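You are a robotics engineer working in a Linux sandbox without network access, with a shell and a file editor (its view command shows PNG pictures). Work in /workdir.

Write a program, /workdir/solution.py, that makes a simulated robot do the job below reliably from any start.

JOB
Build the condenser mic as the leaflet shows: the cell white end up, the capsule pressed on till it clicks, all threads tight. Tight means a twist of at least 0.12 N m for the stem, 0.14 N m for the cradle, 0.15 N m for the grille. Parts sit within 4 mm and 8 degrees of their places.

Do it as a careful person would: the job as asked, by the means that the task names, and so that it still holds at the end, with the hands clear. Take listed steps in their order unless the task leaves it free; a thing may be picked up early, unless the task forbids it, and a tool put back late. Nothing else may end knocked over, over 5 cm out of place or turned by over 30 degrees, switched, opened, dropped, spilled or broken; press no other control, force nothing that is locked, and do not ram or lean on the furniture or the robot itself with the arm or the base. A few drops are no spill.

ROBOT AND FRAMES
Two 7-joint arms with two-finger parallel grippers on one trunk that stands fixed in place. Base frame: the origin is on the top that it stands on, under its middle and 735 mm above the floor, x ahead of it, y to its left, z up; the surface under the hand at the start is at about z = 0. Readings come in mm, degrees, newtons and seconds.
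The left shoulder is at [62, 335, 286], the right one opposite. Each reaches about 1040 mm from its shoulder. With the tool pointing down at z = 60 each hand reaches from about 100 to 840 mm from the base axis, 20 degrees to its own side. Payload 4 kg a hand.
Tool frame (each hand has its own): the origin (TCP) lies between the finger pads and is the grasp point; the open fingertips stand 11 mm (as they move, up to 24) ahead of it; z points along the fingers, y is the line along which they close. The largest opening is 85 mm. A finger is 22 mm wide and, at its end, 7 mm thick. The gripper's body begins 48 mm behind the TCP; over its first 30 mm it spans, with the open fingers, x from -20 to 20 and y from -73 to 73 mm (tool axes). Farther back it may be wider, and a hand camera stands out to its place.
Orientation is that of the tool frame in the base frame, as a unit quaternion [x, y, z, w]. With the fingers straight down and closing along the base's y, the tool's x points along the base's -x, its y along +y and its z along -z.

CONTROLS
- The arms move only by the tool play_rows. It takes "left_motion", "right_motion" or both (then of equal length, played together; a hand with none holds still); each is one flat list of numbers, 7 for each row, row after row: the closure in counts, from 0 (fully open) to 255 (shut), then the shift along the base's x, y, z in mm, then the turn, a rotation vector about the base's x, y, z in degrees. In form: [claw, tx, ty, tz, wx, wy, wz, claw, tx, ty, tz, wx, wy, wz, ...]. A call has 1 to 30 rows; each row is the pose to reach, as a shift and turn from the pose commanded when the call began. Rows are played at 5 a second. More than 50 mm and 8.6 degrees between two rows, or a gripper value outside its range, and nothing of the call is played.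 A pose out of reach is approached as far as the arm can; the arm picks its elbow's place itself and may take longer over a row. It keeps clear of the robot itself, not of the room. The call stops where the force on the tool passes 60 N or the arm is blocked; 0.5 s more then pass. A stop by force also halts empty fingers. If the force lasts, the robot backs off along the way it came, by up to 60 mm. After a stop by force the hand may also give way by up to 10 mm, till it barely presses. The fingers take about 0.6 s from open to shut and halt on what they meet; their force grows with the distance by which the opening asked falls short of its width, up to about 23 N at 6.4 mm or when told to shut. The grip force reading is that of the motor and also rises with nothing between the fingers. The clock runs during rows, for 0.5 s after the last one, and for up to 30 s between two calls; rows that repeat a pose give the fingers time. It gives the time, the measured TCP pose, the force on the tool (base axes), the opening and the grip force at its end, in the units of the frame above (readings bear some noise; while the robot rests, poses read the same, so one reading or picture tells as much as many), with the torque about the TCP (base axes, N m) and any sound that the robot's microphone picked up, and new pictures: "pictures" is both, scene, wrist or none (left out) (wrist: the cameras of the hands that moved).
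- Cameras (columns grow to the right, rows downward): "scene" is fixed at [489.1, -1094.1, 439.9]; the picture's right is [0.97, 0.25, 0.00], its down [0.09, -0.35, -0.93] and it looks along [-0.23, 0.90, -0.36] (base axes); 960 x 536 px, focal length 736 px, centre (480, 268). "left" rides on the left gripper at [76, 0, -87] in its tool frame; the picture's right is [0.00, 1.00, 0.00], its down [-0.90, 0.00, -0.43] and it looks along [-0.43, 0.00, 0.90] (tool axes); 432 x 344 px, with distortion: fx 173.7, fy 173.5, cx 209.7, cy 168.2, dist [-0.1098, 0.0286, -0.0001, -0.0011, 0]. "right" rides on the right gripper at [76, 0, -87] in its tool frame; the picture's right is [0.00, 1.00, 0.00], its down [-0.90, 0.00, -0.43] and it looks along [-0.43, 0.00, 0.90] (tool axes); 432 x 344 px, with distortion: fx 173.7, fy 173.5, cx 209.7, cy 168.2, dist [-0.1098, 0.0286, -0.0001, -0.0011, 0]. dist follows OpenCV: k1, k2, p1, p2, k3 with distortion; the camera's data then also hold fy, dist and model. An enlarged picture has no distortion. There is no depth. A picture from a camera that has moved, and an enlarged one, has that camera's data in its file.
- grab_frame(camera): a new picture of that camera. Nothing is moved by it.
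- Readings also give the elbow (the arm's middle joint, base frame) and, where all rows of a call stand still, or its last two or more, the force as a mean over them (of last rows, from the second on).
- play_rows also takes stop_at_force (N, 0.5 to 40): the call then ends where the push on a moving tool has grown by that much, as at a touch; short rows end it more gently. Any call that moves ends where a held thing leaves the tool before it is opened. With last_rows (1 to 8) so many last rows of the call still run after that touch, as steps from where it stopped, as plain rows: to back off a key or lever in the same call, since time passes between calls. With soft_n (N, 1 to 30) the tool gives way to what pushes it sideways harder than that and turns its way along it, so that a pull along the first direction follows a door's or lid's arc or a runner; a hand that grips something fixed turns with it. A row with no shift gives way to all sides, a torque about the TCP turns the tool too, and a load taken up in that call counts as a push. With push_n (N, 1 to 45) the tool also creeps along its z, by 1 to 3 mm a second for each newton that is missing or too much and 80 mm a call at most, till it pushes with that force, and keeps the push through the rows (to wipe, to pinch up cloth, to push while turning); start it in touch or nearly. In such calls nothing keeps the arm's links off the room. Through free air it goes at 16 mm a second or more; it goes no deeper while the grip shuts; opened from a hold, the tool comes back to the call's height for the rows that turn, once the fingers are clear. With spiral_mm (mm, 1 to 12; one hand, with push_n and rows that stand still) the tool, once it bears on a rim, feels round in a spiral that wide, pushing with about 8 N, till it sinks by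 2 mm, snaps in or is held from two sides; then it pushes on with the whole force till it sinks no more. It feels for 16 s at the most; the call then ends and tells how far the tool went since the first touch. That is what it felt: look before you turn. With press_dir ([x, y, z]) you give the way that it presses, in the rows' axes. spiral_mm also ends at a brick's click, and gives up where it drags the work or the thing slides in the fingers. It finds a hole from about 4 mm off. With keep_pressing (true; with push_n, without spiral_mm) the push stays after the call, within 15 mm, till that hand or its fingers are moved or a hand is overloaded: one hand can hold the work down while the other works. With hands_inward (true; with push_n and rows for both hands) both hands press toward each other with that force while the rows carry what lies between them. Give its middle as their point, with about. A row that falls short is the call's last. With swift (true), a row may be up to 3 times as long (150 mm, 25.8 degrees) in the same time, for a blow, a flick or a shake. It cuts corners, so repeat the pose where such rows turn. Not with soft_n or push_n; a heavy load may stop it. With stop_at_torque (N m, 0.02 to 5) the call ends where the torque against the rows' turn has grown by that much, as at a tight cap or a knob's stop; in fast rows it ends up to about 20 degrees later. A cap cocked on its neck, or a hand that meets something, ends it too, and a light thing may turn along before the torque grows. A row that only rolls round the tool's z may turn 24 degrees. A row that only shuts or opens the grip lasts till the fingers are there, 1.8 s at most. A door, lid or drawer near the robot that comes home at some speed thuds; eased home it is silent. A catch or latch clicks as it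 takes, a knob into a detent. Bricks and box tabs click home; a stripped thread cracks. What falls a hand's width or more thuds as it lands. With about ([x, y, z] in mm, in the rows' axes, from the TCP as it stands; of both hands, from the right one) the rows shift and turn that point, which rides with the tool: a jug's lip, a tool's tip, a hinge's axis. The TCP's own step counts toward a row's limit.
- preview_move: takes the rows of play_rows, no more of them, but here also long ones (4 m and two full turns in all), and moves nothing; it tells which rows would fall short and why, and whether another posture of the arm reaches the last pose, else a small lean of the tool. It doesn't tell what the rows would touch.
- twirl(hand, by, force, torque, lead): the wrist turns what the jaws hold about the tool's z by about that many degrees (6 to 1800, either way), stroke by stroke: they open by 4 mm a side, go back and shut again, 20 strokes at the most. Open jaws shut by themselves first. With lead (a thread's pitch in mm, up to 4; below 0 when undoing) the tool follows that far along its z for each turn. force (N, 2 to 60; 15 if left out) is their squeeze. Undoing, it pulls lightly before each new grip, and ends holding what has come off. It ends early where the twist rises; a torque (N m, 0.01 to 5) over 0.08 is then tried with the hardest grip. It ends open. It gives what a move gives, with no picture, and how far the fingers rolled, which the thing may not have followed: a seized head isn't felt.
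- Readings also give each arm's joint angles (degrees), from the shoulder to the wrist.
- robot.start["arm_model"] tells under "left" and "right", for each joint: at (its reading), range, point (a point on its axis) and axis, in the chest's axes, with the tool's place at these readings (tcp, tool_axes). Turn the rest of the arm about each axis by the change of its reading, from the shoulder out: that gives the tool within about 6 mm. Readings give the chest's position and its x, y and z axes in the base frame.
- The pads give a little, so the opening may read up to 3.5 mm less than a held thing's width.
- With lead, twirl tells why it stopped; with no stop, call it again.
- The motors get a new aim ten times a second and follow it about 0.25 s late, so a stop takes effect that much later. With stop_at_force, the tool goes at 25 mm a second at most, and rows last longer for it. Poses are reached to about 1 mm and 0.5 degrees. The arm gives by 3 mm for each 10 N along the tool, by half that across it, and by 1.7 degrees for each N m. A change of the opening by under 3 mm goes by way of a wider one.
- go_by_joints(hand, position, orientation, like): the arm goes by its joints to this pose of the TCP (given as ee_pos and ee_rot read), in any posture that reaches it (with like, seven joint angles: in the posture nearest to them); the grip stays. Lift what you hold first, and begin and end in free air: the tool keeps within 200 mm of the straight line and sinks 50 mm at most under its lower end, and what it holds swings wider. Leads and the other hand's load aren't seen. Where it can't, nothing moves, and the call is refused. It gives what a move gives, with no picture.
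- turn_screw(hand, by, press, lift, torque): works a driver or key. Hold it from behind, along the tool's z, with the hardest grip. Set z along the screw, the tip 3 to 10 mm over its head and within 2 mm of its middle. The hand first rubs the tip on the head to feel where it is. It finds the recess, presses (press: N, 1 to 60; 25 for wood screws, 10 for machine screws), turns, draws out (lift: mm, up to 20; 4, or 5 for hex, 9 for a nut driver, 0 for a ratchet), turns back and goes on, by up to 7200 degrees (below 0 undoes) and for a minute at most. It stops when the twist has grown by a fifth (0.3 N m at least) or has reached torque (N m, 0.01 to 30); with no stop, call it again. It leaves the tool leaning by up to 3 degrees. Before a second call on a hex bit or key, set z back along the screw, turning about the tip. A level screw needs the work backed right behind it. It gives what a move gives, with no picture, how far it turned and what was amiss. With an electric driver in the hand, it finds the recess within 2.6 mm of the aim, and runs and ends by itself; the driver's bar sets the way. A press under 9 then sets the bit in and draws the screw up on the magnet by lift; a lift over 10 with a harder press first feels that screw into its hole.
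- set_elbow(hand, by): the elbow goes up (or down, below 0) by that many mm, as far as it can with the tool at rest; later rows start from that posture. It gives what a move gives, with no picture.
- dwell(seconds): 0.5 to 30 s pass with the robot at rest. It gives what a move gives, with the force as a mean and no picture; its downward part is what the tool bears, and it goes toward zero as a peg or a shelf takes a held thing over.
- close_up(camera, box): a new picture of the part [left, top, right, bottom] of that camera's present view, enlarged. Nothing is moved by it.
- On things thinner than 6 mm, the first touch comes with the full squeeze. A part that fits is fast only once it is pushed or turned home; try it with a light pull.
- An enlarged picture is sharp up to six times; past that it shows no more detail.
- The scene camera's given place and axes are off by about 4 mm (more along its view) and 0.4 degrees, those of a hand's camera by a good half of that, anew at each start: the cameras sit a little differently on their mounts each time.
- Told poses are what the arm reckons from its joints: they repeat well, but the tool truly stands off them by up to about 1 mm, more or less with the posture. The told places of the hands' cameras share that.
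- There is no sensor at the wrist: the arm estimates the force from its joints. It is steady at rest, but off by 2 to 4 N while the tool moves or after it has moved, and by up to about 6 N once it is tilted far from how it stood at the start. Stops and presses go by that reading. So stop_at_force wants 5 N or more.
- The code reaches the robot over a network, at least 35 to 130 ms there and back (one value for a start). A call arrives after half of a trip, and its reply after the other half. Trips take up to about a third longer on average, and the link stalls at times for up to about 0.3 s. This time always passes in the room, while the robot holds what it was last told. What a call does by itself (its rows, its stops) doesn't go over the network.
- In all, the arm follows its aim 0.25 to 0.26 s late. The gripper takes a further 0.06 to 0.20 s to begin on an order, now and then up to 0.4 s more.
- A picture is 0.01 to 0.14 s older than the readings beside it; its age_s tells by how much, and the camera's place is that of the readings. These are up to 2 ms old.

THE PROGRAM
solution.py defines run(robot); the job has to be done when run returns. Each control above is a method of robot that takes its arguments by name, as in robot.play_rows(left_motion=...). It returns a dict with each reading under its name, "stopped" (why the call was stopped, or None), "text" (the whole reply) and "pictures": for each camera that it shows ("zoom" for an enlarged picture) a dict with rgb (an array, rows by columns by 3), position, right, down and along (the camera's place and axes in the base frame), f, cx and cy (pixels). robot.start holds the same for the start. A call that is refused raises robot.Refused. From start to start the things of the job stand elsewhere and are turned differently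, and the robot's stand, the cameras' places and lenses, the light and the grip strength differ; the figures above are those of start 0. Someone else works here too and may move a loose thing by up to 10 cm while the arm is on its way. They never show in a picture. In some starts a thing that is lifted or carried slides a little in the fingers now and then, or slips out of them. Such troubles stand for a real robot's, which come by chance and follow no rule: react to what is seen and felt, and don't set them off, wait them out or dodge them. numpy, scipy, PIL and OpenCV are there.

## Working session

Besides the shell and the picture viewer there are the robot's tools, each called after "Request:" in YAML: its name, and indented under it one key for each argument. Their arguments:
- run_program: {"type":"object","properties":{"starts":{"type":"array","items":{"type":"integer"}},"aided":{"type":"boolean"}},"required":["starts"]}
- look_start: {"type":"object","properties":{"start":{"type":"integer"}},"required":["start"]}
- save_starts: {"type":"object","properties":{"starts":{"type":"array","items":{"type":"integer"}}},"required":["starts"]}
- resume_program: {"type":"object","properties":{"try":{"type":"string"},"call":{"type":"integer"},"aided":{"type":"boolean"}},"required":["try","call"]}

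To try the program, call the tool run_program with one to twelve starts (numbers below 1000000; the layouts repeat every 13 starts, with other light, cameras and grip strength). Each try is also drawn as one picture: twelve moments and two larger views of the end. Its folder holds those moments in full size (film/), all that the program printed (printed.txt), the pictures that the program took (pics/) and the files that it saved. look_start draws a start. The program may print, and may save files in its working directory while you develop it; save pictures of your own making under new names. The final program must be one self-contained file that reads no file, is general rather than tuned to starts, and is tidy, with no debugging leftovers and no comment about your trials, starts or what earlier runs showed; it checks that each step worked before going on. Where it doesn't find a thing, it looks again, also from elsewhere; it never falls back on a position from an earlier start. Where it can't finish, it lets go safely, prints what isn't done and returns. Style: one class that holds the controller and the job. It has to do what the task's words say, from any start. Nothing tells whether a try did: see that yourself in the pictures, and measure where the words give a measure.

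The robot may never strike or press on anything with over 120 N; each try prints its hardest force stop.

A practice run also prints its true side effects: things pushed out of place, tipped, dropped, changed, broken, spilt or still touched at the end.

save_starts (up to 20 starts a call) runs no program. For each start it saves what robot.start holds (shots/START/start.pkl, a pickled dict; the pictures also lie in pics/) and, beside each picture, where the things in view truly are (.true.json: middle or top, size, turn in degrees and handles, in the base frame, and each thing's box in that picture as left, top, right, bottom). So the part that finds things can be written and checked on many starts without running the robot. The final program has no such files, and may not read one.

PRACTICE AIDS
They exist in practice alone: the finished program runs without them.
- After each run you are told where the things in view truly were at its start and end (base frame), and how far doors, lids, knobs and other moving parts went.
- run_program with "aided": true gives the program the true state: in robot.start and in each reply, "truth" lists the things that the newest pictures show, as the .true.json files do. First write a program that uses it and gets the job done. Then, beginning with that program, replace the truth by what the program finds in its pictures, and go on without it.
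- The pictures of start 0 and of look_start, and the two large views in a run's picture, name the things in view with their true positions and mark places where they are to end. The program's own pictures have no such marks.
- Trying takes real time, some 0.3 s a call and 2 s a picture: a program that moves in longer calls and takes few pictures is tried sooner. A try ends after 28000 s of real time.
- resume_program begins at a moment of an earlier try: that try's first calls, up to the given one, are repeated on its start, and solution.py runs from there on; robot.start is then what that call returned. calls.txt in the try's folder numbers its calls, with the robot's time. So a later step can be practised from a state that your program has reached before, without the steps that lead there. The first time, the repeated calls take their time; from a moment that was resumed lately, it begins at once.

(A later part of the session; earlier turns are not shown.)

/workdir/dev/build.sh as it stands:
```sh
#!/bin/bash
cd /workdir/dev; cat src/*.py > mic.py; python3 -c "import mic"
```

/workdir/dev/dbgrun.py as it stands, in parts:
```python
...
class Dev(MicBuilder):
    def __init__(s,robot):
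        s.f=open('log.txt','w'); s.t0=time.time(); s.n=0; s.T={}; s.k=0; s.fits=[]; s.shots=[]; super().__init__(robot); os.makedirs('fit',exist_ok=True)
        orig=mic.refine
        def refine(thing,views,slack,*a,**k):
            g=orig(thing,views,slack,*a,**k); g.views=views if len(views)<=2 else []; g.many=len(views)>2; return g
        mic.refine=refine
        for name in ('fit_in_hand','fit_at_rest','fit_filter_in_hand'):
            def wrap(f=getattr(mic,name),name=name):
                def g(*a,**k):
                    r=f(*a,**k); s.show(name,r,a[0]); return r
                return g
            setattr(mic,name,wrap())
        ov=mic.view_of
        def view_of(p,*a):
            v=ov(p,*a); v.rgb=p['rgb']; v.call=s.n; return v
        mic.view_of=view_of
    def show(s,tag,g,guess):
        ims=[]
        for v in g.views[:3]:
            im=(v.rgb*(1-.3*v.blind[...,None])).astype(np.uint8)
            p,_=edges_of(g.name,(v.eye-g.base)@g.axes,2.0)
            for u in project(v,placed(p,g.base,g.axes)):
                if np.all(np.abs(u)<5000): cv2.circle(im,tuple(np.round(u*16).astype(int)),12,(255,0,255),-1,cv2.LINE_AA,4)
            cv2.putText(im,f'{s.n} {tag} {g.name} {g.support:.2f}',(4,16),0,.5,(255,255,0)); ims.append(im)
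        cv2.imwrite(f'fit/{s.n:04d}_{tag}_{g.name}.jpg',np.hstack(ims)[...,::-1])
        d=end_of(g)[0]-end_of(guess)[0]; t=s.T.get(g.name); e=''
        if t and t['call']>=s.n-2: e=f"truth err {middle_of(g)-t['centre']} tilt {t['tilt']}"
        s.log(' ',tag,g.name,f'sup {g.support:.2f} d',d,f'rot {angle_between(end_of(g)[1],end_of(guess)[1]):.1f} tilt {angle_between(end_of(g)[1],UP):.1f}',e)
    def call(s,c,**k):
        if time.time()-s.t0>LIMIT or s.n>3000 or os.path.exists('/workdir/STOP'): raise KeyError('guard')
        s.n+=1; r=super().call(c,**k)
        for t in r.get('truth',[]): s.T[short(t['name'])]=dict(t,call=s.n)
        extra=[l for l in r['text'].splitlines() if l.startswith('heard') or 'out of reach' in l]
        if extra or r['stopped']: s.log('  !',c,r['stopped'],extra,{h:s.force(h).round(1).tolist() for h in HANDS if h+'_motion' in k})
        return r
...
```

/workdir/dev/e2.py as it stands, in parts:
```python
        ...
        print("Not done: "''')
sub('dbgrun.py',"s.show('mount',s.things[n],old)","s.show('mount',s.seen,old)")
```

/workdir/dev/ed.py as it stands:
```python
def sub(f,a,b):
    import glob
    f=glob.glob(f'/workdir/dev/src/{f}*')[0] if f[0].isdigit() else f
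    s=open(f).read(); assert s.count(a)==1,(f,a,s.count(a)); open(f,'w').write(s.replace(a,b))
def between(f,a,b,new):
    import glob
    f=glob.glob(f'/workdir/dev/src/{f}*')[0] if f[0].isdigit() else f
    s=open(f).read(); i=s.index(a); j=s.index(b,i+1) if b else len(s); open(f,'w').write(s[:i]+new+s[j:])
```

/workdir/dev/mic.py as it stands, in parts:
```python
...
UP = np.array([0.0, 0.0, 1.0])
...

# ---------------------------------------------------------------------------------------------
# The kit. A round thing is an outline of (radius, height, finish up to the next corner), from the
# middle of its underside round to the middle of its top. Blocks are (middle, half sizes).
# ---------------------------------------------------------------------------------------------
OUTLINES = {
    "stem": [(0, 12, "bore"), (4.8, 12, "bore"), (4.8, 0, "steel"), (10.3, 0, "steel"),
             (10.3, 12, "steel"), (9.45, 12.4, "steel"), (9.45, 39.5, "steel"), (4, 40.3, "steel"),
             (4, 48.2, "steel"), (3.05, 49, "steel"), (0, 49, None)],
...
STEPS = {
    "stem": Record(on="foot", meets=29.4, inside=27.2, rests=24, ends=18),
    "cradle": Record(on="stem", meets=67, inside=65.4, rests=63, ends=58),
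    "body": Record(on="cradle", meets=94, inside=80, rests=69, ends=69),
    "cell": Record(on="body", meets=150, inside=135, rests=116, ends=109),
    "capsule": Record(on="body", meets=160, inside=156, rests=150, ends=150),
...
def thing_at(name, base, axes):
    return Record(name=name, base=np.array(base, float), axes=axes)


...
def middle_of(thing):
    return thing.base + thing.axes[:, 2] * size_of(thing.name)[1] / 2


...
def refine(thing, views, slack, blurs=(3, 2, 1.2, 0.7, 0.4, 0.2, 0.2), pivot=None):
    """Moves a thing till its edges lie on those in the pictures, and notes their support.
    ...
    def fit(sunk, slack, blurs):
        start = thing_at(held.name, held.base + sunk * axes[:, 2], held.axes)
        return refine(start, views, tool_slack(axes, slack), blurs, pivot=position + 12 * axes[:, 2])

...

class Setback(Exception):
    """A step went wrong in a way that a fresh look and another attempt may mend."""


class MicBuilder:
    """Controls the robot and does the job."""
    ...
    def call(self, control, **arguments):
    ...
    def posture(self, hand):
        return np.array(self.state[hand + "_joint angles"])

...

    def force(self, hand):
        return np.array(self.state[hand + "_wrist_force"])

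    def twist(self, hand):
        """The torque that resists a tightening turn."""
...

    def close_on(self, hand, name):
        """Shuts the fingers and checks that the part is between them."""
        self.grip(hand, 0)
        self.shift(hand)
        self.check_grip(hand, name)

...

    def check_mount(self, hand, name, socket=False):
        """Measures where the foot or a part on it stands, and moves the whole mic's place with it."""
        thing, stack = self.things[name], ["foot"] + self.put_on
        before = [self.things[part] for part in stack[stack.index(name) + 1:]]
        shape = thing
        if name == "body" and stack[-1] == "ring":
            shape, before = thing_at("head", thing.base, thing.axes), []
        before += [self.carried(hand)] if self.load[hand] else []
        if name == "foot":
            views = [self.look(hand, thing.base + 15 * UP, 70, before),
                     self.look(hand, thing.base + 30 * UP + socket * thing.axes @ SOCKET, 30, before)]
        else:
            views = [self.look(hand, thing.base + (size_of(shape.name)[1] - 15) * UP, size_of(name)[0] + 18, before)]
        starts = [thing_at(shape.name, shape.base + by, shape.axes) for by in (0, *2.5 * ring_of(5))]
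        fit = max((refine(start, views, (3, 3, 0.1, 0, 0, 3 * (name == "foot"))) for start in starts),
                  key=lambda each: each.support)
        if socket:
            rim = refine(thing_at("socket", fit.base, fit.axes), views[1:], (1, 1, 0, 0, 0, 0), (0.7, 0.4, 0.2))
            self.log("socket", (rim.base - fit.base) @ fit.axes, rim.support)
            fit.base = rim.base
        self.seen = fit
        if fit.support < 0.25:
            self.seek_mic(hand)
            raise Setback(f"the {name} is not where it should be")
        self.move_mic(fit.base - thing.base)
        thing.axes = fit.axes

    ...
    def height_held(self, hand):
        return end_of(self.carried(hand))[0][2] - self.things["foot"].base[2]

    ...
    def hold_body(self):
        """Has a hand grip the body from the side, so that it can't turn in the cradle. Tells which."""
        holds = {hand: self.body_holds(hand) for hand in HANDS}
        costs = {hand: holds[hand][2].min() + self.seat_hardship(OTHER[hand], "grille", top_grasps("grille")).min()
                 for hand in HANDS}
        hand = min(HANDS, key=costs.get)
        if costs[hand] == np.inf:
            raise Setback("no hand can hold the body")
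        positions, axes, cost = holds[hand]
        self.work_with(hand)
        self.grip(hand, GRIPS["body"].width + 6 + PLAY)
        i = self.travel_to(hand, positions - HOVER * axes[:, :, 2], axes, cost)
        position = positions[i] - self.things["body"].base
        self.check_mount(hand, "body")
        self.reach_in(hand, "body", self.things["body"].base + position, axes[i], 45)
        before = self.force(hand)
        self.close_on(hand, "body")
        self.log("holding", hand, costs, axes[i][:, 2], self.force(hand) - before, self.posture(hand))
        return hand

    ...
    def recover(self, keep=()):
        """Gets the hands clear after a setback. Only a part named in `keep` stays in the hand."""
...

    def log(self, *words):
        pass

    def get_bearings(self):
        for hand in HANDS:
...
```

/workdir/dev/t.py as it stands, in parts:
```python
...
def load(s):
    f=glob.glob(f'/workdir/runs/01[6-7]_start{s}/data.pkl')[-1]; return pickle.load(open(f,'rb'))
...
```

```bash
cd /workdir/dev; cp -r src src_024pre; python3 - <<'E'
from ed import *
import glob,re
for f in glob.glob('src/*.py'):
    s=open(f).read()
    s=s.replace('''    def log(self, *words):
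        pass

''','')
    s=re.sub(r'\n *self\.log\(.*','',s); s=re.sub(r'\n *self\.seen = fit','',s)
    open(f,'w').write(s)
sub('50','''class Setback(Exception):
    """A step went wrong in a way that a fresh look and another attempt may mend."""


''','''# ---------------------------------------------------------------------------------------------
# The controller and the job
# ---------------------------------------------------------------------------------------------
Setback = RuntimeError  # a step went wrong in a way that a fresh look and another attempt may mend


''')
sub('80','''        before = self.force(hand)
        self.close_on(hand, "body")
''','''        self.close_on(hand, "body")
''')
sub('50','''    def force(self, hand):
        return np.array(self.state[hand + "_wrist_force"])

''','')
sub('60','''        if socket:
            rim = refine(thing_at("socket", fit.base, fit.axes), views[1:], (1, 1, 0, 0, 0, 0), (0.7, 0.4, 0.2))
            fit.base = rim.base
''','''        if socket:
            rim = thing_at("socket", fit.base, fit.axes)
            fit.base = refine(rim, views[1:], (1, 1, 0, 0, 0, 0), (0.7, 0.4, 0.2)).base
''')
s=open('dbgrun.py').read()
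s=s.replace("g.many=len(views)>2; return g","g.many=len(views)>2; s.recent.append(g); del s.recent[:-8]; return g")
s=s.replace("s.fits=[];","s.recent=[]; s.tw=[];")
s=s.replace("        s.n+=1; r=super().call(c,**k)\n","""        s.n+=1
        try: r=super().call(c,**k)
        except Setback as e: s.log('  refused',str(e)[:150]); raise
        if 'spiral_mm' in k: s.log('spiral',s.height_held(s.hand))
""")
i=s.index("    def check_mount"); j=s.index("    def close_on")
s=s[:i]+'''    def force(s,h): return np.array(s.state[h+'_wrist_force'])
    def check_mount(s,h,n,*a,**k):
        old=s.things[n]; old=thing_at(n,old.base,old.axes); s.recent.clear()
        try: return super().check_mount(h,n,*a,**k)
        finally:
            F=[g for g in s.recent if g.name in(n,'head') and g.views]
            if F: g=max(F,key=lambda g:g.support); s.show('mount',g,old)
    def is_in_place(s,h,n):
        r=super().is_in_place(h,n); s.show('inspect',s.recent[-1],s.things[n]); s.log('inspect',n,r,'  TRUE',{k:(t['centre'],t['tilt'],t['yaw']) for k,t in s.T.items() if k in(n,'foot')}); return r
    def lower(s,h,by,**k):
        r=super().lower(h,by,**k); L=s.load[h]
        s.log('lowered',L and (L.name,round(s.height_held(h),1),STEPS[L.name].rests),f'{r:.1f}/{by:.1f}',s.force(h),'clicked',s.clicked,s.popped); return r
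    def insert(s,h,n):
        r=super().insert(h,n); s.log('inserted',n,'firm',r); return r
    def twist(s,h): s.tw.append(super().twist(h)); return s.tw[-1]
    def tighten(s,h,n):
        s.tw=[]
        try: super().tighten(h,n)
        finally: s.log('tighten',n,round(s.turned[n]),np.round(100*np.array(s.idle_twists[n])).astype(int),np.round(100*np.array(s.tw)).astype(int))
    def hold_body(s):
        h=super().hold_body(); s.log('holding',h,s.posture(h)); return h
    def persist(s,action,*a):
        def logged(f):
            def g(*a,**k):
                try: return f(*a,**k)
                except Setback as e: s.log('SETBACK',f.__name__,e); raise
            return g
        s.recover=logged(lambda *a,**k:MicBuilder.recover(s,*a,**k)); return super().persist(logged(action),*a)
'''+s[j:]
s=s.replace("t=s.T.get(g.name); e=''","t=s.T.get('body' if g.name=='head' else g.name); e=''")
s=s.replace("""e=f"truth err {middle_of(g)-t['centre']}""","""e=f"truth err {middle_of(g)-t['centre']-(g.name=='head')*9.5*UP}""")
open('dbgrun.py','w').write(s)
E
./build.sh; grep -n "log\b\|\.seen\|self.force" mic.py; awk 'length>120{print FILENAME": "FNR": "length}' src/*.py; python3 -m pyflakes mic.py 2>&1 | head
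```

```text
530:    """Brightness, redness and blueness on a log scale, where light only shifts the first."""
531:    red, green, blue = np.moveaxis(np.log(np.asarray(rgb, np.float32) + 12), -1, 0)
618:    view.odds = np.float16(np.log((likeness + 0.1) / (likeness[..., :2].max(-1, keepdims=True) + 0.1)))
src/60_look.py: 78: 121
python3.13: No module named pyflakes
```

```bash
cd /workdir/dev; export OMP_NUM_THREADS=1 OPENBLAS_NUM_THREADS=1; timeout 100 python3 fake.py 9 | tail -4; cd /tmp && mkdir -p hz && cd hz && python3 -c "
import sys; sys.path.insert(0,'/workdir/dev')
import dbgrun; print(dbgrun.Dev)"
```

```text
  grille  left  cost 34 tilt 0 slant 0  t=0.1
  filter  right cost 43 tilt 1 slant 90  t=0.1
The microphone is built.
  done 8 moves 48 7s
<class 'dbgrun.Dev'>
```

Request:
run_program:
  starts: [3,4,6,11,26,33,34]
  aided: true

```text
start 3: the program ran to its end; ended at 869 s after 632 calls; force stops 0; side effects: none; picture: runs/024_start3/film.png
truly, at the start (base frame, mm): microphone body middle [216.0, -9.0, 50.0], turned -123.0 degrees; microphone cell middle [423.0, -288.0, 34.0], turned 15.0 degrees; trim ring middle [477.0, -435.0, 19.0], turned -135.0 degrees; pop filter middle [523.0, -353.0, 104.0], turned -45.0 degrees; stem middle [456.0, -177.0, 18.0], turned -137.0 degrees; cradle middle [139.0, -41.0, 27.0], turned -100.0 degrees; capsule middle [559.0, -479.0, 10.0], turned 44.0 degrees; grille middle [176.0, -226.0, 29.0], turned 178.0 degrees; microphone leaflet middle [521.0, -86.0, 133.0], turned -45.0 degrees; microphone foot middle [336.0, -230.0, 29.0], turned -45.0 degrees; microphone board middle [336.0, -230.0, 18.0], turned -45.0 degrees
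truly, at the end (base frame, mm): microphone body middle [335.0, -230.0, 119.0], turned 169.0 degrees; microphone cell middle [335.0, -230.0, 143.0], turned 17.0 degrees; trim ring middle [335.0, -231.0, 150.0], turned -75.0 degrees; pop filter middle [300.0, -264.0, 119.0], turned -46.0 degrees; stem middle [336.0, -230.0, 52.0], turned 87.0 degrees; cradle middle [336.0, -230.0, 85.0], turned 19.0 degrees; capsule middle [335.0, -230.0, 169.0], turned 89.0 degrees; grille middle [335.0, -230.0, 177.0], turned -120.0 degrees
Setback: the body was not where it had been.
Setback: the body is not between the fingers.
Setback: the grille was not where it had been.
The microphone is built.
put on 8 t 869.1

start 4: the program ran to its end; ended at 945 s after 632 calls; force stops 0; side effects: none; picture: runs/024_start4/film.png
truly, at the start (base frame, mm): microphone body middle [138.0, -47.0, 50.0], turned 2.0 degrees; microphone cell middle [161.0, -342.0, 25.0], turned 101.0 degrees; trim ring middle [442.0, -470.0, 19.0], turned -135.0 degrees; pop filter middle [488.0, -389.0, 104.0], turned -45.0 degrees; stem middle [149.0, -284.0, 25.0], turned 100.0 degrees; cradle middle [165.0, -168.0, 27.0], turned -129.0 degrees; capsule middle [569.0, -342.0, 10.0], turned 75.0 degrees; grille middle [185.0, -409.0, 25.0], turned -154.0 degrees; microphone leaflet middle [469.0, -78.0, 133.0], turned -45.0 degrees; microphone foot middle [301.0, -265.0, 29.0], turned -45.0 degrees; microphone board middle [301.0, -265.0, 18.0], turned -45.0 degrees; orange band t-shirt middle [719.0, -443.0, 36.0], its own corners (two of the hem, then the upper outer ends) [[776.0, -387.0, 2.0], [732.0, -446.0, 2.0], [620.0, -411.0, 1.0], [817.0, -463.0, 1.0]], the middle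 of its top edge [652.0, -492.0, 5.0], 19% lying open
truly, at the end (base frame, mm): microphone body middle [300.0, -266.0, 119.0], turned 73.0 degrees; trim ring middle [300.0, -265.0, 150.0], turned -89.0 degrees; pop filter middle [265.0, -300.0, 119.0], turned -46.0 degrees; stem middle [300.0, -266.0, 52.0], turned -160.0 degrees; cradle middle [300.0, -266.0, 85.0], turned 91.0 degrees; capsule middle [300.0, -266.0, 169.0], turned -67.0 degrees; grille middle [300.0, -266.0, 177.0], turned -154.0 degrees
The microphone is built.
put on 8 t 945.0

start 6: the program ran to its end; ended at 941 s after 682 calls; force stops 0; side effects: none; picture: runs/024_start6/film.png
truly, at the start (base frame, mm): microphone body middle [89.0, -195.0, 41.0], turned 155.0 degrees; microphone cell middle [351.0, -443.0, 34.0], turned 95.0 degrees; trim ring middle [230.0, -445.0, 19.0], turned -180.0 degrees; pop filter middle [320.0, -420.0, 104.0], turned -90.0 degrees; stem middle [80.0, -98.0, 25.0], turned -144.0 degrees; cradle middle [219.0, -44.0, 27.0], turned -46.0 degrees; capsule middle [173.0, -344.0, 14.0], turned 36.0 degrees; grille middle [158.0, -276.0, 25.0], turned -122.0 degrees; microphone leaflet middle [515.0, -157.0, 133.0], turned -92.0 degrees; microphone foot middle [275.0, -200.0, 29.0], turned -90.0 degrees; microphone board middle [275.0, -200.0, 18.0], turned -90.0 degrees; orange band t-shirt middle [445.0, -622.0, 36.0], its own corners (two of the hem, then the upper outer ends) [[524.0, -622.0, 2.0], [452.0, -633.0, 2.0], [398.0, -529.0, 1.0], [500.0, -705.0, 1.0]], the middle of its top edge [363.0, -609.0, 5.0], 19% lying open; teal band t-shirt middle [455.0, 222.0, 36.0], its own corners (two of the hem, then the upper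 outer ends) [[376.0, 222.0, 2.0], [448.0, 233.0, 2.0], [502.0, 129.0, 1.0], [400.0, 305.0, 1.0]], the middle of its top edge [537.0, 209.0, 5.0], 19% lying open
truly, at the end (base frame, mm): microphone body middle [275.0, -201.0, 119.0], turned -155.0 degrees; microphone cell middle [276.0, -201.0, 143.0], turned -177.0 degrees; trim ring middle [276.0, -200.0, 150.0], turned -150.0 degrees; pop filter middle [227.0, -199.0, 119.0], turned -91.0 degrees; stem middle [275.0, -200.0, 52.0], turned 6.0 degrees; cradle middle [275.0, -200.0, 85.0], turned 73.0 degrees; capsule middle [275.0, -201.0, 169.0], turned -175.0 degrees; grille middle [275.0, -201.0, 177.0], turned -82.0 degrees
Setback: the body was not where it had been.
Setback: the ring is not between the fingers.
The microphone is built.
put on 8 t 941.1

start 11: the program ran to its end; ended at 906 s after 648 calls; force stops 0; side effects: none; picture: runs/024_start11/film.png
truly, at the start (base frame, mm): microphone body middle [153.0, -152.0, 50.0], turned 78.0 degrees; microphone cell middle [358.0, -154.0, 7.0], turned -45.0 degrees; trim ring middle [442.0, -470.0, 19.0], turned -135.0 degrees; pop filter middle [488.0, -389.0, 104.0], turned -45.0 degrees; stem middle [306.0, -455.0, 25.0], turned -79.0 degrees; cradle middle [155.0, -402.0, 18.0], turned -22.0 degrees; capsule middle [525.0, -380.0, 19.0], turned -50.0 degrees; grille middle [253.0, -395.0, 25.0], turned -38.0 degrees; microphone leaflet middle [509.0, -121.0, 133.0], turned -46.0 degrees; orange band t-shirt middle [719.0, -443.0, 36.0], its own corners (two of the hem, then the upper outer ends) [[776.0, -387.0, 2.0], [732.0, -446.0, 2.0], [620.0, -411.0, 1.0], [817.0, -463.0, 1.0]], the middle of its top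 edge [652.0, -492.0, 5.0], 19% lying open; microphone foot middle [301.0, -265.0, 29.0], turned -45.0 degrees; microphone board middle [301.0, -265.0, 18.0], turned -45.0 degrees
truly, at the end (base frame, mm): microphone body middle [300.0, -265.0, 119.0], turned 91.0 degrees; microphone cell middle [299.0, -266.0, 143.0], turned 110.0 degrees; trim ring middle [300.0, -265.0, 150.0], turned -75.0 degrees; pop filter middle [265.0, -299.0, 119.0], turned -46.0 degrees; stem middle [300.0, -265.0, 52.0], turned 131.0 degrees; cradle middle [300.0, -265.0, 85.0], turned -131.0 degrees; capsule middle [300.0, -265.0, 169.0], turned 53.0 degrees; grille middle [300.0, -265.0, 177.0], turned 121.0 degrees
The microphone is built.
put on 8 t 906.3

start 26: the program ran to its end; ended at 847 s after 588 calls; force stops 0; side effects: none; picture: runs/024_start26/film.png
truly, at the start (base frame, mm): microphone body middle [171.0, -301.0, 41.0], turned -145.0 degrees; microphone cell middle [140.0, -200.0, 25.0], turned -123.0 degrees; trim ring middle [477.0, -435.0, 19.0], turned -135.0 degrees; pop filter middle [523.0, -353.0, 104.0], turned -45.0 degrees; stem middle [165.0, -37.0, 34.0], turned 38.0 degrees; cradle middle [223.0, -66.0, 27.0], turned -161.0 degrees; capsule middle [607.0, -434.0, 10.0], turned 37.0 degrees; grille middle [610.0, -322.0, 22.0], turned -50.0 degrees; microphone leaflet middle [467.0, -55.0, 133.0], turned -45.0 degrees; microphone foot middle [336.0, -230.0, 29.0], turned -45.0 degrees; microphone board middle [336.0, -230.0, 18.0], turned -45.0 degrees; orange band t-shirt middle [754.0, -407.0, 36.0], its own corners (two of the hem, then the upper outer ends) [[811.0, -352.0, 2.0], [767.0, -410.0, 2.0], [656.0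, -376.0, 1.0], [852.0, -428.0, 1.0]], the middle of its top edge [687.0, -457.0, 5.0], 19% lying open
truly, at the end (base frame, mm): microphone body middle [330.0, -234.0, 119.0], turned -55.0 degrees; trim ring middle [330.0, -234.0, 150.0], turned -89.0 degrees; pop filter middle [292.0, -266.0, 119.0], turned -49.0 degrees; stem middle [329.0, -234.0, 52.0], turned 161.0 degrees; cradle middle [329.0, -234.0, 85.0], turned -42.0 degrees; capsule middle [330.0, -234.0, 169.0], turned 81.0 degrees; grille middle [330.0, -234.0, 177.0], turned 111.0 degrees
Felt to go in, but not seen in place: stem.
The microphone is built.
put on 8 t 847.0

start 33: the program ran to its end; ended at 749 s after 529 calls; force stops 0; side effects: none; picture: runs/024_start33/film.png
truly, at the start (base frame, mm): microphone body middle [268.0, 221.0, 50.0], turned -105.0 degrees; microphone cell middle [227.0, -78.0, 34.0], turned 117.0 degrees; trim ring middle [180.0, -195.0, 19.0], turned 180.0 degrees; pop filter middle [270.0, -170.0, 104.0], turned -90.0 degrees; cradle middle [90.0, 208.0, 18.0], turned 49.0 degrees; capsule middle [143.0, -55.0, 19.0], turned -13.0 degrees; grille middle [83.0, -45.0, 25.0], turned -7.0 degrees; microphone leaflet middle [475.0, 45.0, 133.0], turned -86.0 degrees; teal band t-shirt middle [405.0, 472.0, 36.0], its own corners (two of the hem, then the upper outer ends) [[326.0, 472.0, 2.0], [398.0, 483.0, 2.0], [452.0, 379.0, 1.0], [350.0, 555.0, 1.0]], the middle of its top edge [487.0, 459.0, 5.0], 19% lying open; microphone foot middle [225.0, 50.0, 29.0], turned -90.0 degrees; microphone board middle [225.0, 50.0, 18.0], turned -90.0 degrees; orange band t-shirt middle [395.0, -372.0, 36.0], its own corners (two of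 the hem, then the upper outer ends) [[474.0, -373.0, 2.0], [402.0, -383.0, 2.0], [348.0, -280.0, 1.0], [450.0, -455.0, 1.0]], the middle of its top edge [313.0, -359.0, 5.0], 19% lying open
truly, at the end (base frame, mm): microphone body middle [225.0, 50.0, 119.0], turned -90.0 degrees; microphone cell middle [225.0, 51.0, 143.0], turned 101.0 degrees; trim ring middle [224.0, 50.0, 150.0], turned -149.0 degrees; pop filter middle [176.0, 50.0, 119.0], turned -91.0 degrees; stem middle [225.0, 50.0, 52.0], turned 105.0 degrees; cradle middle [225.0, 50.0, 85.0], turned -116.0 degrees; grille middle [225.0, 50.0, 177.0], turned -37.0 degrees
Setback: go_by_joints was refused: it found no way there; nothing moved.
The microphone is built.
put on 8 t 748.9

start 34: the program ran to its end; ended at 871 s after 599 calls; force stops 0; side effects: none; picture: runs/024_start34/film.png
truly, at the start (base frame, mm): microphone body middle [228.0, -20.0, 50.0], turned 106.0 degrees; microphone cell middle [203.0, -266.0, 7.0], turned 135.0 degrees; trim ring middle [477.0, -435.0, 19.0], turned -135.0 degrees; pop filter middle [523.0, -353.0, 104.0], turned -45.0 degrees; stem middle [194.0, -349.0, 25.0], turned 39.0 degrees; cradle middle [149.0, -251.0, 18.0], turned 130.0 degrees; capsule middle [511.0, -401.0, 19.0], turned 128.0 degrees; grille middle [293.0, -416.0, 25.0], turned -163.0 degrees; microphone leaflet middle [530.0, -113.0, 133.0], turned -41.0 degrees; microphone foot middle [336.0, -230.0, 29.0], turned -45.0 degrees; microphone board middle [336.0, -230.0, 18.0], turned -45.0 degrees; teal band t-shirt middle [165.0, 196.0, 36.0], its own corners (two of the hem, then the upper outer ends) [[108.0, 140.0, 2.0], [152.0, 198.0, 2.0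], [263.0, 164.0, 1.0], [67.0, 216.0, 1.0]], the middle of its top edge [232.0, 245.0, 5.0], 19% lying open
truly, at the end (base frame, mm): microphone body middle [335.0, -230.0, 119.0], turned 158.0 degrees; microphone cell middle [335.0, -231.0, 143.0], turned 5.0 degrees; trim ring middle [335.0, -231.0, 150.0], turned -104.0 degrees; pop filter middle [300.0, -264.0, 119.0], turned -46.0 degrees; stem middle [335.0, -230.0, 52.0], turned 159.0 degrees; cradle middle [335.0, -230.0, 85.0], turned -170.0 degrees; capsule middle [335.0, -230.0, 169.0], turned -15.0 degrees; grille middle [335.0, -230.0, 177.0], turned 84.0 degrees
The microphone is built.
put on 8 t 871.2
```

```bash
cd /workdir/dev; cat yaws.py; for s in 3 4 6 11 26 33 34; do echo "== $s"; grep -E "SETBACK|refused|spiral|  ! |Trace|Error" ../runs/024_start$s/log.txt | cut -c1-220 | grep -v "play_rows contact" | head -40; done
```

```text
import sys,pickle,re,glob; sys.path.insert(0,'/workdir/dev')
import mic
for d in sys.argv[1:]:
    S=pickle.load(open(d+'/shots.pkl','rb')); L=open(d+'/log.txt').read(); o=[d[-11:]]
    def last(n,c,after=False):
        xs=[(s['call'],s['truth'][n]['yaw']) for s in S if n in s['truth'] and (s['call']>=c if after else s['call']<=c)]
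        return (xs[0] if after else xs[-1]) if xs else (0,999)
    for n,on in (('stem','foot'),('cradle','stem'),('grille','body')):
        a=re.findall(r'\[(\d+) .*inserted '+n,L); b=re.findall(r'\[(\d+) .*tighten '+n+r' (\d+)',L)
        if not a or not b: continue
        a=int(a[-1]); c=int(b[-1][0]); w=lambda x:(x+180)%360-180
        d1=w(last(n,a)[1]-last(n,c,True)[1]); d0=w(last(on,a)[1]-last(on,c,True)[1]); df=w(last('foot',a)[1]-last('foot',c,True)[1])
        o.append(f'{n} rolled {b[-1][1]} own {d1:.0f} under {d0:.0f} foot {df:.0f} |')
    print(*o)
== 3
[60 t=100 rt=249]   ! play_rows stopped in row 9 (right hand): the force on the tool changed by as much as was asked; the commanded pose now lies on the row's line, as far along as the tool got [] {'right': [-0.9, -1.6, 
[81 t=134 rt=286]   refused go_by_joints was refused: it found no way there; nothing moved
[87 t=148 rt=301]   ! play_rows stopped in row 12 (right hand): the force on the tool changed by as much as was asked; the commanded pose now lies on the row's line, as far along as the tool got [] {'right': [-1.0, -0.1,
[119 t=196 rt=364]   ! play_rows stopped in row 9 (right hand): the force on the tool changed by as much as was asked; the commanded pose now lies on the row's line, as far along as the tool got [] {'right': [0.3, -0.1, 
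[196 t=311 rt=535]   ! play_rows stopped in row 5 (right hand): the force on the tool changed by as much as was asked; the commanded pose now lies on the row's line, as far along as the tool got [] {'right': [-0.5, 0.0, 
[270 t=410 rt=704] SETBACK mount the body was not where it had been
[289 t=433 rt=728] SETBACK mount the body is not between the fingers
[346 t=503 rt=829]   ! play_rows stopped in row 21 (right hand): the force on the tool changed by as much as was asked; the commanded pose now lies on the row's line, as far along as the tool got [] {'right': [0.3, 0.2, 
[381 t=541 rt=883]   ! play_rows stopped in row 28 (right hand): the force on the tool changed by as much as was asked; the commanded pose now lies on the row's line, as far along as the tool got [] {'right': [-0.4, -1.1
[414 t=578 rt=936]   ! play_rows stopped in row 11 (right hand): the force on the tool changed by as much as was asked; the commanded pose now lies on the row's line, as far along as the tool got ['heard: snap'] {'right'
[449 t=615 rt=992]   ! play_rows stopped in row 10 (right hand): the force on the tool changed by as much as was asked; the commanded pose now lies on the row's line, as far along as the tool got [] {'right': [-0.5, 0.7,
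[477 t=652 rt=1050]   ! play_rows stopped in row 4 (right hand): the force on the tool changed by as much as was asked; the commanded pose now lies on the row's line, as far along as the tool got [] {'right': [-1.5, 0.8,
[486 t=655 rt=1063] SETBACK mount the grille was not where it had been
[516 t=691 rt=1152]   ! play_rows stopped in row 7 (right hand): the force on the tool changed by as much as was asked; the commanded pose now lies on the row's line, as far along as the tool got [] {'right': [-0.1, 0.1,
[624 t=853 rt=1798]   ! play_rows stopped in row 21 (right hand): the force on the tool changed by as much as was asked; the commanded pose now lies on the row's line, as far along as the tool got [] {'right': [-1.8, -0.
== 4
[62 t=97 rt=232]   ! play_rows stopped in row 11 (right hand): the force on the tool changed by as much as was asked; the commanded pose now lies on the row's line, as far along as the tool got [] {'right': [0.9, 0.0, 2.
[95 t=140 rt=283]   ! play_rows stopped in row 6 (right hand): the force on the tool changed by as much as was asked; the commanded pose now lies on the row's line, as far along as the tool got [] {'right': [1.3, -2.8, -
[172 t=260 rt=450]   ! play_rows stopped in row 6 (left hand): the force on the tool changed by as much as was asked; the commanded pose now lies on the row's line, as far along as the tool got [] {'left': [-0.1, 0.6, 1.
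[253 t=382 rt=626]   ! play_rows stopped in row 22 (left hand): the force on the tool changed by as much as was asked; the commanded pose now lies on the row's line, as far along as the tool got [] {'left': [-0.2, -0.7, 
[320 t=484 rt=754]   ! play_rows stopped in row 11 (right hand): the force on the tool changed by as much as was asked; the commanded pose now lies on the row's line, as far along as the tool got [] {'right': [2.6, -1.4,
[351 t=548 rt=841]   ! play_rows stopped in row 10 (left hand): the force on the tool changed by as much as was asked; the commanded pose now lies on the row's line, as far along as the tool got [] {'left': [-0.7, 0.5, 1
[380 t=588 rt=897]   ! play_rows stopped in row 11 (left hand): the force on the tool changed by as much as was asked; the commanded pose now lies on the row's line, as far along as the tool got [] {'left': [-0.4, 1.2, 0
[415 t=626 rt=954]   ! play_rows stopped in row 12 (left hand): the force on the tool changed by as much as was asked; the commanded pose now lies on the row's line, as far along as the tool got ['heard: snap'] {'left': 
[454 t=670 rt=1015]   ! play_rows stopped in row 5 (right hand): the force on the tool changed by as much as was asked; the commanded pose now lies on the row's line, as far along as the tool got [] {'right': [0.1, -0.9,
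[455 t=687 rt=1056] spiral 142.33168202518746
[481 t=725 rt=1148]   ! play_rows stopped in row 11 (right hand): the force on the tool changed by as much as was asked; the commanded pose now lies on the row's line, as far along as the tool got [] {'right': [1.5, -1.8
[521 t=781 rt=1255]   ! play_rows stopped in row 8 (left hand): the force on the tool changed by as much as was asked; the commanded pose now lies on the row's line, as far along as the tool got [] {'left': [0.0, 0.4, 1.
[624 t=930 rt=1820]   ! play_rows stopped in row 21 (right hand): the force on the tool changed by as much as was asked; the commanded pose now lies on the row's line, as far along as the tool got [] {'right': [1.2, -0.7
== 6
[72 t=107 rt=217]   ! play_rows stopped in row 9 (left hand): the force on the tool changed by as much as was asked; the commanded pose now lies on the row's line, as far along as the tool got [] {'left': [0.2, -1.1, 2.0
[159 t=234 rt=391]   ! play_rows stopped in row 9 (left hand): the force on the tool changed by as much as was asked; the commanded pose now lies on the row's line, as far along as the tool got [] {'left': [-0.8, 0.6, 0.
[234 t=336 rt=549] SETBACK mount the body was not where it had been
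[299 t=425 rt=662]   ! play_rows stopped in row 22 (left hand): the force on the tool changed by as much as was asked; the commanded pose now lies on the row's line, as far along as the tool got [] {'left': [0.1, -0.7, -
[353 t=493 rt=756]   ! play_rows stopped in row 11 (right hand): the force on the tool changed by as much as was asked; the commanded pose now lies on the row's line, as far along as the tool got [] {'right': [-0.8, -1.4
[384 t=528 rt=808]   ! play_rows stopped in row 27 (right hand): the force on the tool changed by as much as was asked; the commanded pose now lies on the row's line, as far along as the tool got [] {'right': [-1.4, -0.8
[418 t=580 rt=885]   ! play_rows stopped in row 10 (right hand): the force on the tool changed by as much as was asked; the commanded pose now lies on the row's line, as far along as the tool got [] {'right': [-0.2, -3.5
[451 t=615 rt=935]   ! play_rows stopped in row 10 (right hand): the force on the tool changed by as much as was asked; the commanded pose now lies on the row's line, as far along as the tool got ['heard: snap'] {'right'
[471 t=644 rt=974] SETBACK mount the ring is not between the fingers
[505 t=686 rt=1046]   ! play_rows stopped in row 11 (right hand): the force on the tool changed by as much as was asked; the commanded pose now lies on the row's line, as far along as the tool got [] {'right': [0.2, 0.1,
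[535 t=731 rt=1139]   ! play_rows stopped in row 11 (left hand): the force on the tool changed by as much as was asked; the commanded pose now lies on the row's line, as far along as the tool got [] {'left': [0.7, 1.1, 2
[569 t=766 rt=1216]   ! play_rows stopped in row 9 (left hand): the force on the tool changed by as much as was asked; the commanded pose now lies on the row's line, as far along as the tool got [] {'left': [0.2, 1.0, 2.
[674 t=926 rt=1800]   ! play_rows stopped in row 22 (right hand): the force on the tool changed by as much as was asked; the commanded pose now lies on the row's line, as far along as the tool got [] {'right': [-1.5, -1.
== 11
[68 t=93 rt=191]   ! play_rows stopped in row 7 (right hand): the force on the tool changed by as much as was asked; the commanded pose now lies on the row's line, as far along as the tool got [] {'right': [0.5, 0.4, 0.7
[141 t=205 rt=341]   ! play_rows stopped in row 10 (right hand): the force on the tool changed by as much as was asked; the commanded pose now lies on the row's line, as far along as the tool got [] {'right': [0.3, 2.2, 
[180 t=259 rt=408]   ! play_rows stopped in row 9 (left hand): the force on the tool changed by as much as was asked; the commanded pose now lies on the row's line, as far along as the tool got [] {'left': [1.2, -0.3, 0.
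[280 t=396 rt=612]   ! play_rows stopped in row 23 (left hand): the force on the tool changed by as much as was asked; the commanded pose now lies on the row's line, as far along as the tool got [] {'left': [0.0, 0.6, -1
[306 t=439 rt=674]   ! play_rows stopped in row 12 (left hand): the force on the tool changed by as much as was asked; the commanded pose now lies on the row's line, as far along as the tool got [] {'left': [1.4, 0.7, 1.
[326 t=463 rt=705]   refused go_by_joints was refused: it found no way there; nothing moved
[331 t=478 rt=725]   ! play_rows stopped in row 11 (left hand): the force on the tool changed by as much as was asked; the commanded pose now lies on the row's line, as far along as the tool got [] {'left': [0.9, -1.1, 4
[368 t=523 rt=781]   ! play_rows stopped in row 29 (left hand): the force on the tool changed by as much as was asked; the commanded pose now lies on the row's line, as far along as the tool got [] {'left': [0.6, 0.6, 0.
[400 t=570 rt=840]   ! play_rows stopped in row 10 (right hand): the force on the tool changed by as much as was asked; the commanded pose now lies on the row's line, as far along as the tool got [] {'right': [-1.9, -0.7
[436 t=614 rt=894]   ! play_rows stopped in row 13 (left hand): the force on the tool changed by as much as was asked; the commanded pose now lies on the row's line, as far along as the tool got ['heard: snap'] {'left': 
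[471 t=656 rt=954]   ! play_rows stopped in row 10 (right hand): the force on the tool changed by as much as was asked; the commanded pose now lies on the row's line, as far along as the tool got [] {'right': [-1.2, 0.5,
[494 t=689 rt=1001]   ! play_rows stopped in row 10 (right hand): the force on the tool changed by as much as was asked; the commanded pose now lies on the row's line, as far along as the tool got [] {'right': [-1.3, -1.
[529 t=732 rt=1075]   ! play_rows stopped in row 7 (right hand): the force on the tool changed by as much as was asked; the commanded pose now lies on the row's line, as far along as the tool got [] {'right': [-0.6, -0.4
[640 t=890 rt=1707]   ! play_rows stopped in row 20 (right hand): the force on the tool changed by as much as was asked; the commanded pose now lies on the row's line, as far along as the tool got [] {'right': [-1.3, -0.
== 26
[68 t=102 rt=225]   ! play_rows stopped in row 5 (right hand): the force on the tool changed by as much as was asked; the commanded pose now lies on the row's line, as far along as the tool got [] {'right': [2.4, -1.0, -
[69 t=119 rt=254] spiral 27.035704647578196
[173 t=278 rt=481]   ! play_rows stopped in row 7 (right hand): the force on the tool changed by as much as was asked; the commanded pose now lies on the row's line, as far along as the tool got [] {'right': [1.0, -1.9, 
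[259 t=402 rt=660]   ! play_rows stopped in row 11 (right hand): the force on the tool changed by as much as was asked; the commanded pose now lies on the row's line, as far along as the tool got [] {'right': [0.7, -2.2,
[294 t=440 rt=706]   ! play_rows stopped in row 21 (right hand): the force on the tool changed by as much as was asked; the commanded pose now lies on the row's line, as far along as the tool got [] {'right': [0.9, -1.4,
[331 t=486 rt=762]   ! play_rows stopped in row 29 (left hand): the force on the tool changed by as much as was asked; the commanded pose now lies on the row's line, as far along as the tool got [] {'left': [0.2, 0.7, 0.
[366 t=536 rt=821]   ! play_rows stopped in row 11 (right hand): the force on the tool changed by as much as was asked; the commanded pose now lies on the row's line, as far along as the tool got ['heard: snap'] {'right'
[401 t=571 rt=869]   ! play_rows stopped in row 8 (right hand): the force on the tool changed by as much as was asked; the commanded pose now lies on the row's line, as far along as the tool got [] {'right': [-0.1, -0.8,
[425 t=606 rt=916]   refused go_by_joints was refused: it found no way there; nothing moved
[434 t=622 rt=943]   ! play_rows stopped in row 11 (right hand): the force on the tool changed by as much as was asked; the commanded pose now lies on the row's line, as far along as the tool got [] {'right': [3.2, 4.1, 
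[466 t=666 rt=1010]   ! play_rows stopped in row 8 (right hand): the force on the tool changed by as much as was asked; the commanded pose now lies on the row's line, as far along as the tool got [] {'right': [1.3, -1.5,
[580 t=832 rt=1653]   ! play_rows stopped in row 21 (right hand): the force on the tool changed by as much as was asked; the commanded pose now lies on the row's line, as far along as the tool got [] {'right': [-0.1, -0.
== 33
[68 t=102 rt=222]   ! play_rows stopped in row 9 (right hand): the force on the tool changed by as much as was asked; the commanded pose now lies on the row's line, as far along as the tool got [] {'right': [0.4, -1.5, 0
[141 t=217 rt=377]   ! play_rows stopped in row 6 (right hand): the force on the tool changed by as much as was asked; the commanded pose now lies on the row's line, as far along as the tool got [] {'right': [-0.6, 0.4, 
[235 t=344 rt=561]   ! play_rows stopped in row 22 (right hand): the force on the tool changed by as much as was asked; the commanded pose now lies on the row's line, as far along as the tool got [] {'right': [1.3, -0.4,
[270 t=385 rt=616]   ! play_rows stopped in row 28 (right hand): the force on the tool changed by as much as was asked; the commanded pose now lies on the row's line, as far along as the tool got [] {'right': [0.4, -0.2,
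[303 t=419 rt=662]   ! play_rows stopped in row 12 (right hand): the force on the tool changed by as much as was asked; the commanded pose now lies on the row's line, as far along as the tool got ['heard: snap'] {'right'
[343 t=475 rt=730]   ! play_rows stopped in row 11 (left hand): the force on the tool changed by as much as was asked; the commanded pose now lies on the row's line, as far along as the tool got [] {'left': [-0.9, 0.9, 0
[371 t=516 rt=786]   ! play_rows stopped in row 11 (left hand): the force on the tool changed by as much as was asked; the commanded pose now lies on the row's line, as far along as the tool got [] {'left': [0.9, 0.8, -0
[406 t=562 rt=849]   ! play_rows stopped in row 6 (left hand): the force on the tool changed by as much as was asked; the commanded pose now lies on the row's line, as far along as the tool got [] {'left': [-1.4, 0.5, 0.
[516 t=723 rt=1375]   ! play_rows stopped in row 20 (right hand): the force on the tool changed by as much as was asked; the commanded pose now lies on the row's line, as far along as the tool got [] {'right': [0.9, 0.1,
[525 t=742 rt=1408]   refused go_by_joints was refused: it found no way there; nothing moved
[527 t=748 rt=1417]   refused go_by_joints was refused: it found no way there; nothing moved
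[529 t=749 rt=1419]   refused go_by_joints was refused: it found no way there; nothing moved
[529 t=749 rt=1419] SETBACK withdraw go_by_joints was refused: it found no way there; nothing moved
== 34
[72 t=111 rt=231]   ! play_rows stopped in row 9 (left hand): the force on the tool changed by as much as was asked; the commanded pose now lies on the row's line, as far along as the tool got [] {'left': [1.1, 1.6, -0.2
[159 t=236 rt=395]   ! play_rows stopped in row 5 (left hand): the force on the tool changed by as much as was asked; the commanded pose now lies on the row's line, as far along as the tool got [] {'left': [-0.1, 0.8, -0
[250 t=367 rt=579]   ! play_rows stopped in row 21 (left hand): the force on the tool changed by as much as was asked; the commanded pose now lies on the row's line, as far along as the tool got [] {'left': [-0.2, 0.5, -
[276 t=419 rt=652]   ! play_rows stopped in row 11 (left hand): the force on the tool changed by as much as was asked; the commanded pose now lies on the row's line, as far along as the tool got [] {'left': [-0.5, 0.9, 0
[306 t=464 rt=704]   ! play_rows stopped in row 11 (left hand): the force on the tool changed by as much as was asked; the commanded pose now lies on the row's line, as far along as the tool got [] {'left': [-1.0, 0.3, 0
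[343 t=506 rt=758]   ! play_rows stopped in row 29 (left hand): the force on the tool changed by as much as was asked; the commanded pose now lies on the row's line, as far along as the tool got [] {'left': [1.1, 1.5, 1.
[379 t=558 rt=826]   ! play_rows stopped in row 10 (right hand): the force on the tool changed by as much as was asked; the commanded pose now lies on the row's line, as far along as the tool got [] {'right': [0.5, 0.2, 
[413 t=592 rt=878]   ! play_rows stopped in row 11 (right hand): the force on the tool changed by as much as was asked; the commanded pose now lies on the row's line, as far along as the tool got ['heard: snap'] {'right'
[446 t=634 rt=934]   ! play_rows stopped in row 5 (right hand): the force on the tool changed by as much as was asked; the commanded pose now lies on the row's line, as far along as the tool got [] {'right': [-0.9, -0.7,
[447 t=651 rt=974] spiral 142.38017763102488
[482 t=696 rt=1054]   ! play_rows stopped in row 8 (right hand): the force on the tool changed by as much as was asked; the commanded pose now lies on the row's line, as far along as the tool got [] {'right': [-0.3, -1.6
[591 t=856 rt=1672]   ! play_rows stopped in row 21 (right hand): the force on the tool changed by as much as was asked; the commanded pose now lies on the row's line, as far along as the tool got [] {'right': [-0.9, -1.
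```

```bash
cd /workdir/dev; python3 yaws.py ../runs/024_start* 2>&1 | cut -c1-250
```

```text
024_start11 stem rolled 1466 own -6 under 0 foot 0 | cradle rolled 1456 own 7 under 6 foot 1 | grille rolled 1089 own 6 under 2 foot 0 |
024_start26 stem rolled 1506 own 6 under 4 foot 4 | cradle rolled 1444 own 1 under 1 foot 0 | grille rolled 1088 own 7 under 1 foot 0 |
/024_start3 stem rolled 1458 own 1 under 0 foot 0 | cradle rolled 1442 own 1 under 0 foot 1 | grille rolled 1082 own 1 under 0 foot 0 |
024_start33 stem rolled 1458 own 0 under 0 foot 0 | cradle rolled 1443 own 0 under 1 foot 1 | grille rolled 1080 own -1 under 0 foot 0 |
024_start34 stem rolled 1475 own 0 under 0 foot 0 | cradle rolled 1440 own 0 under 0 foot 1 | grille rolled 1090 own 7 under 0 foot 0 |
/024_start4 stem rolled 1466 own 0 under 0 foot 0 | cradle rolled 1442 own 1 under 1 foot 1 | grille rolled 1083 own 0 under 0 foot 0 |
/024_start6 stem rolled 1474 own 1 under 0 foot 0 | cradle rolled 1448 own 1 under 0 foot 1 | grille rolled 1086 own 5 under 0 foot 0 |
```

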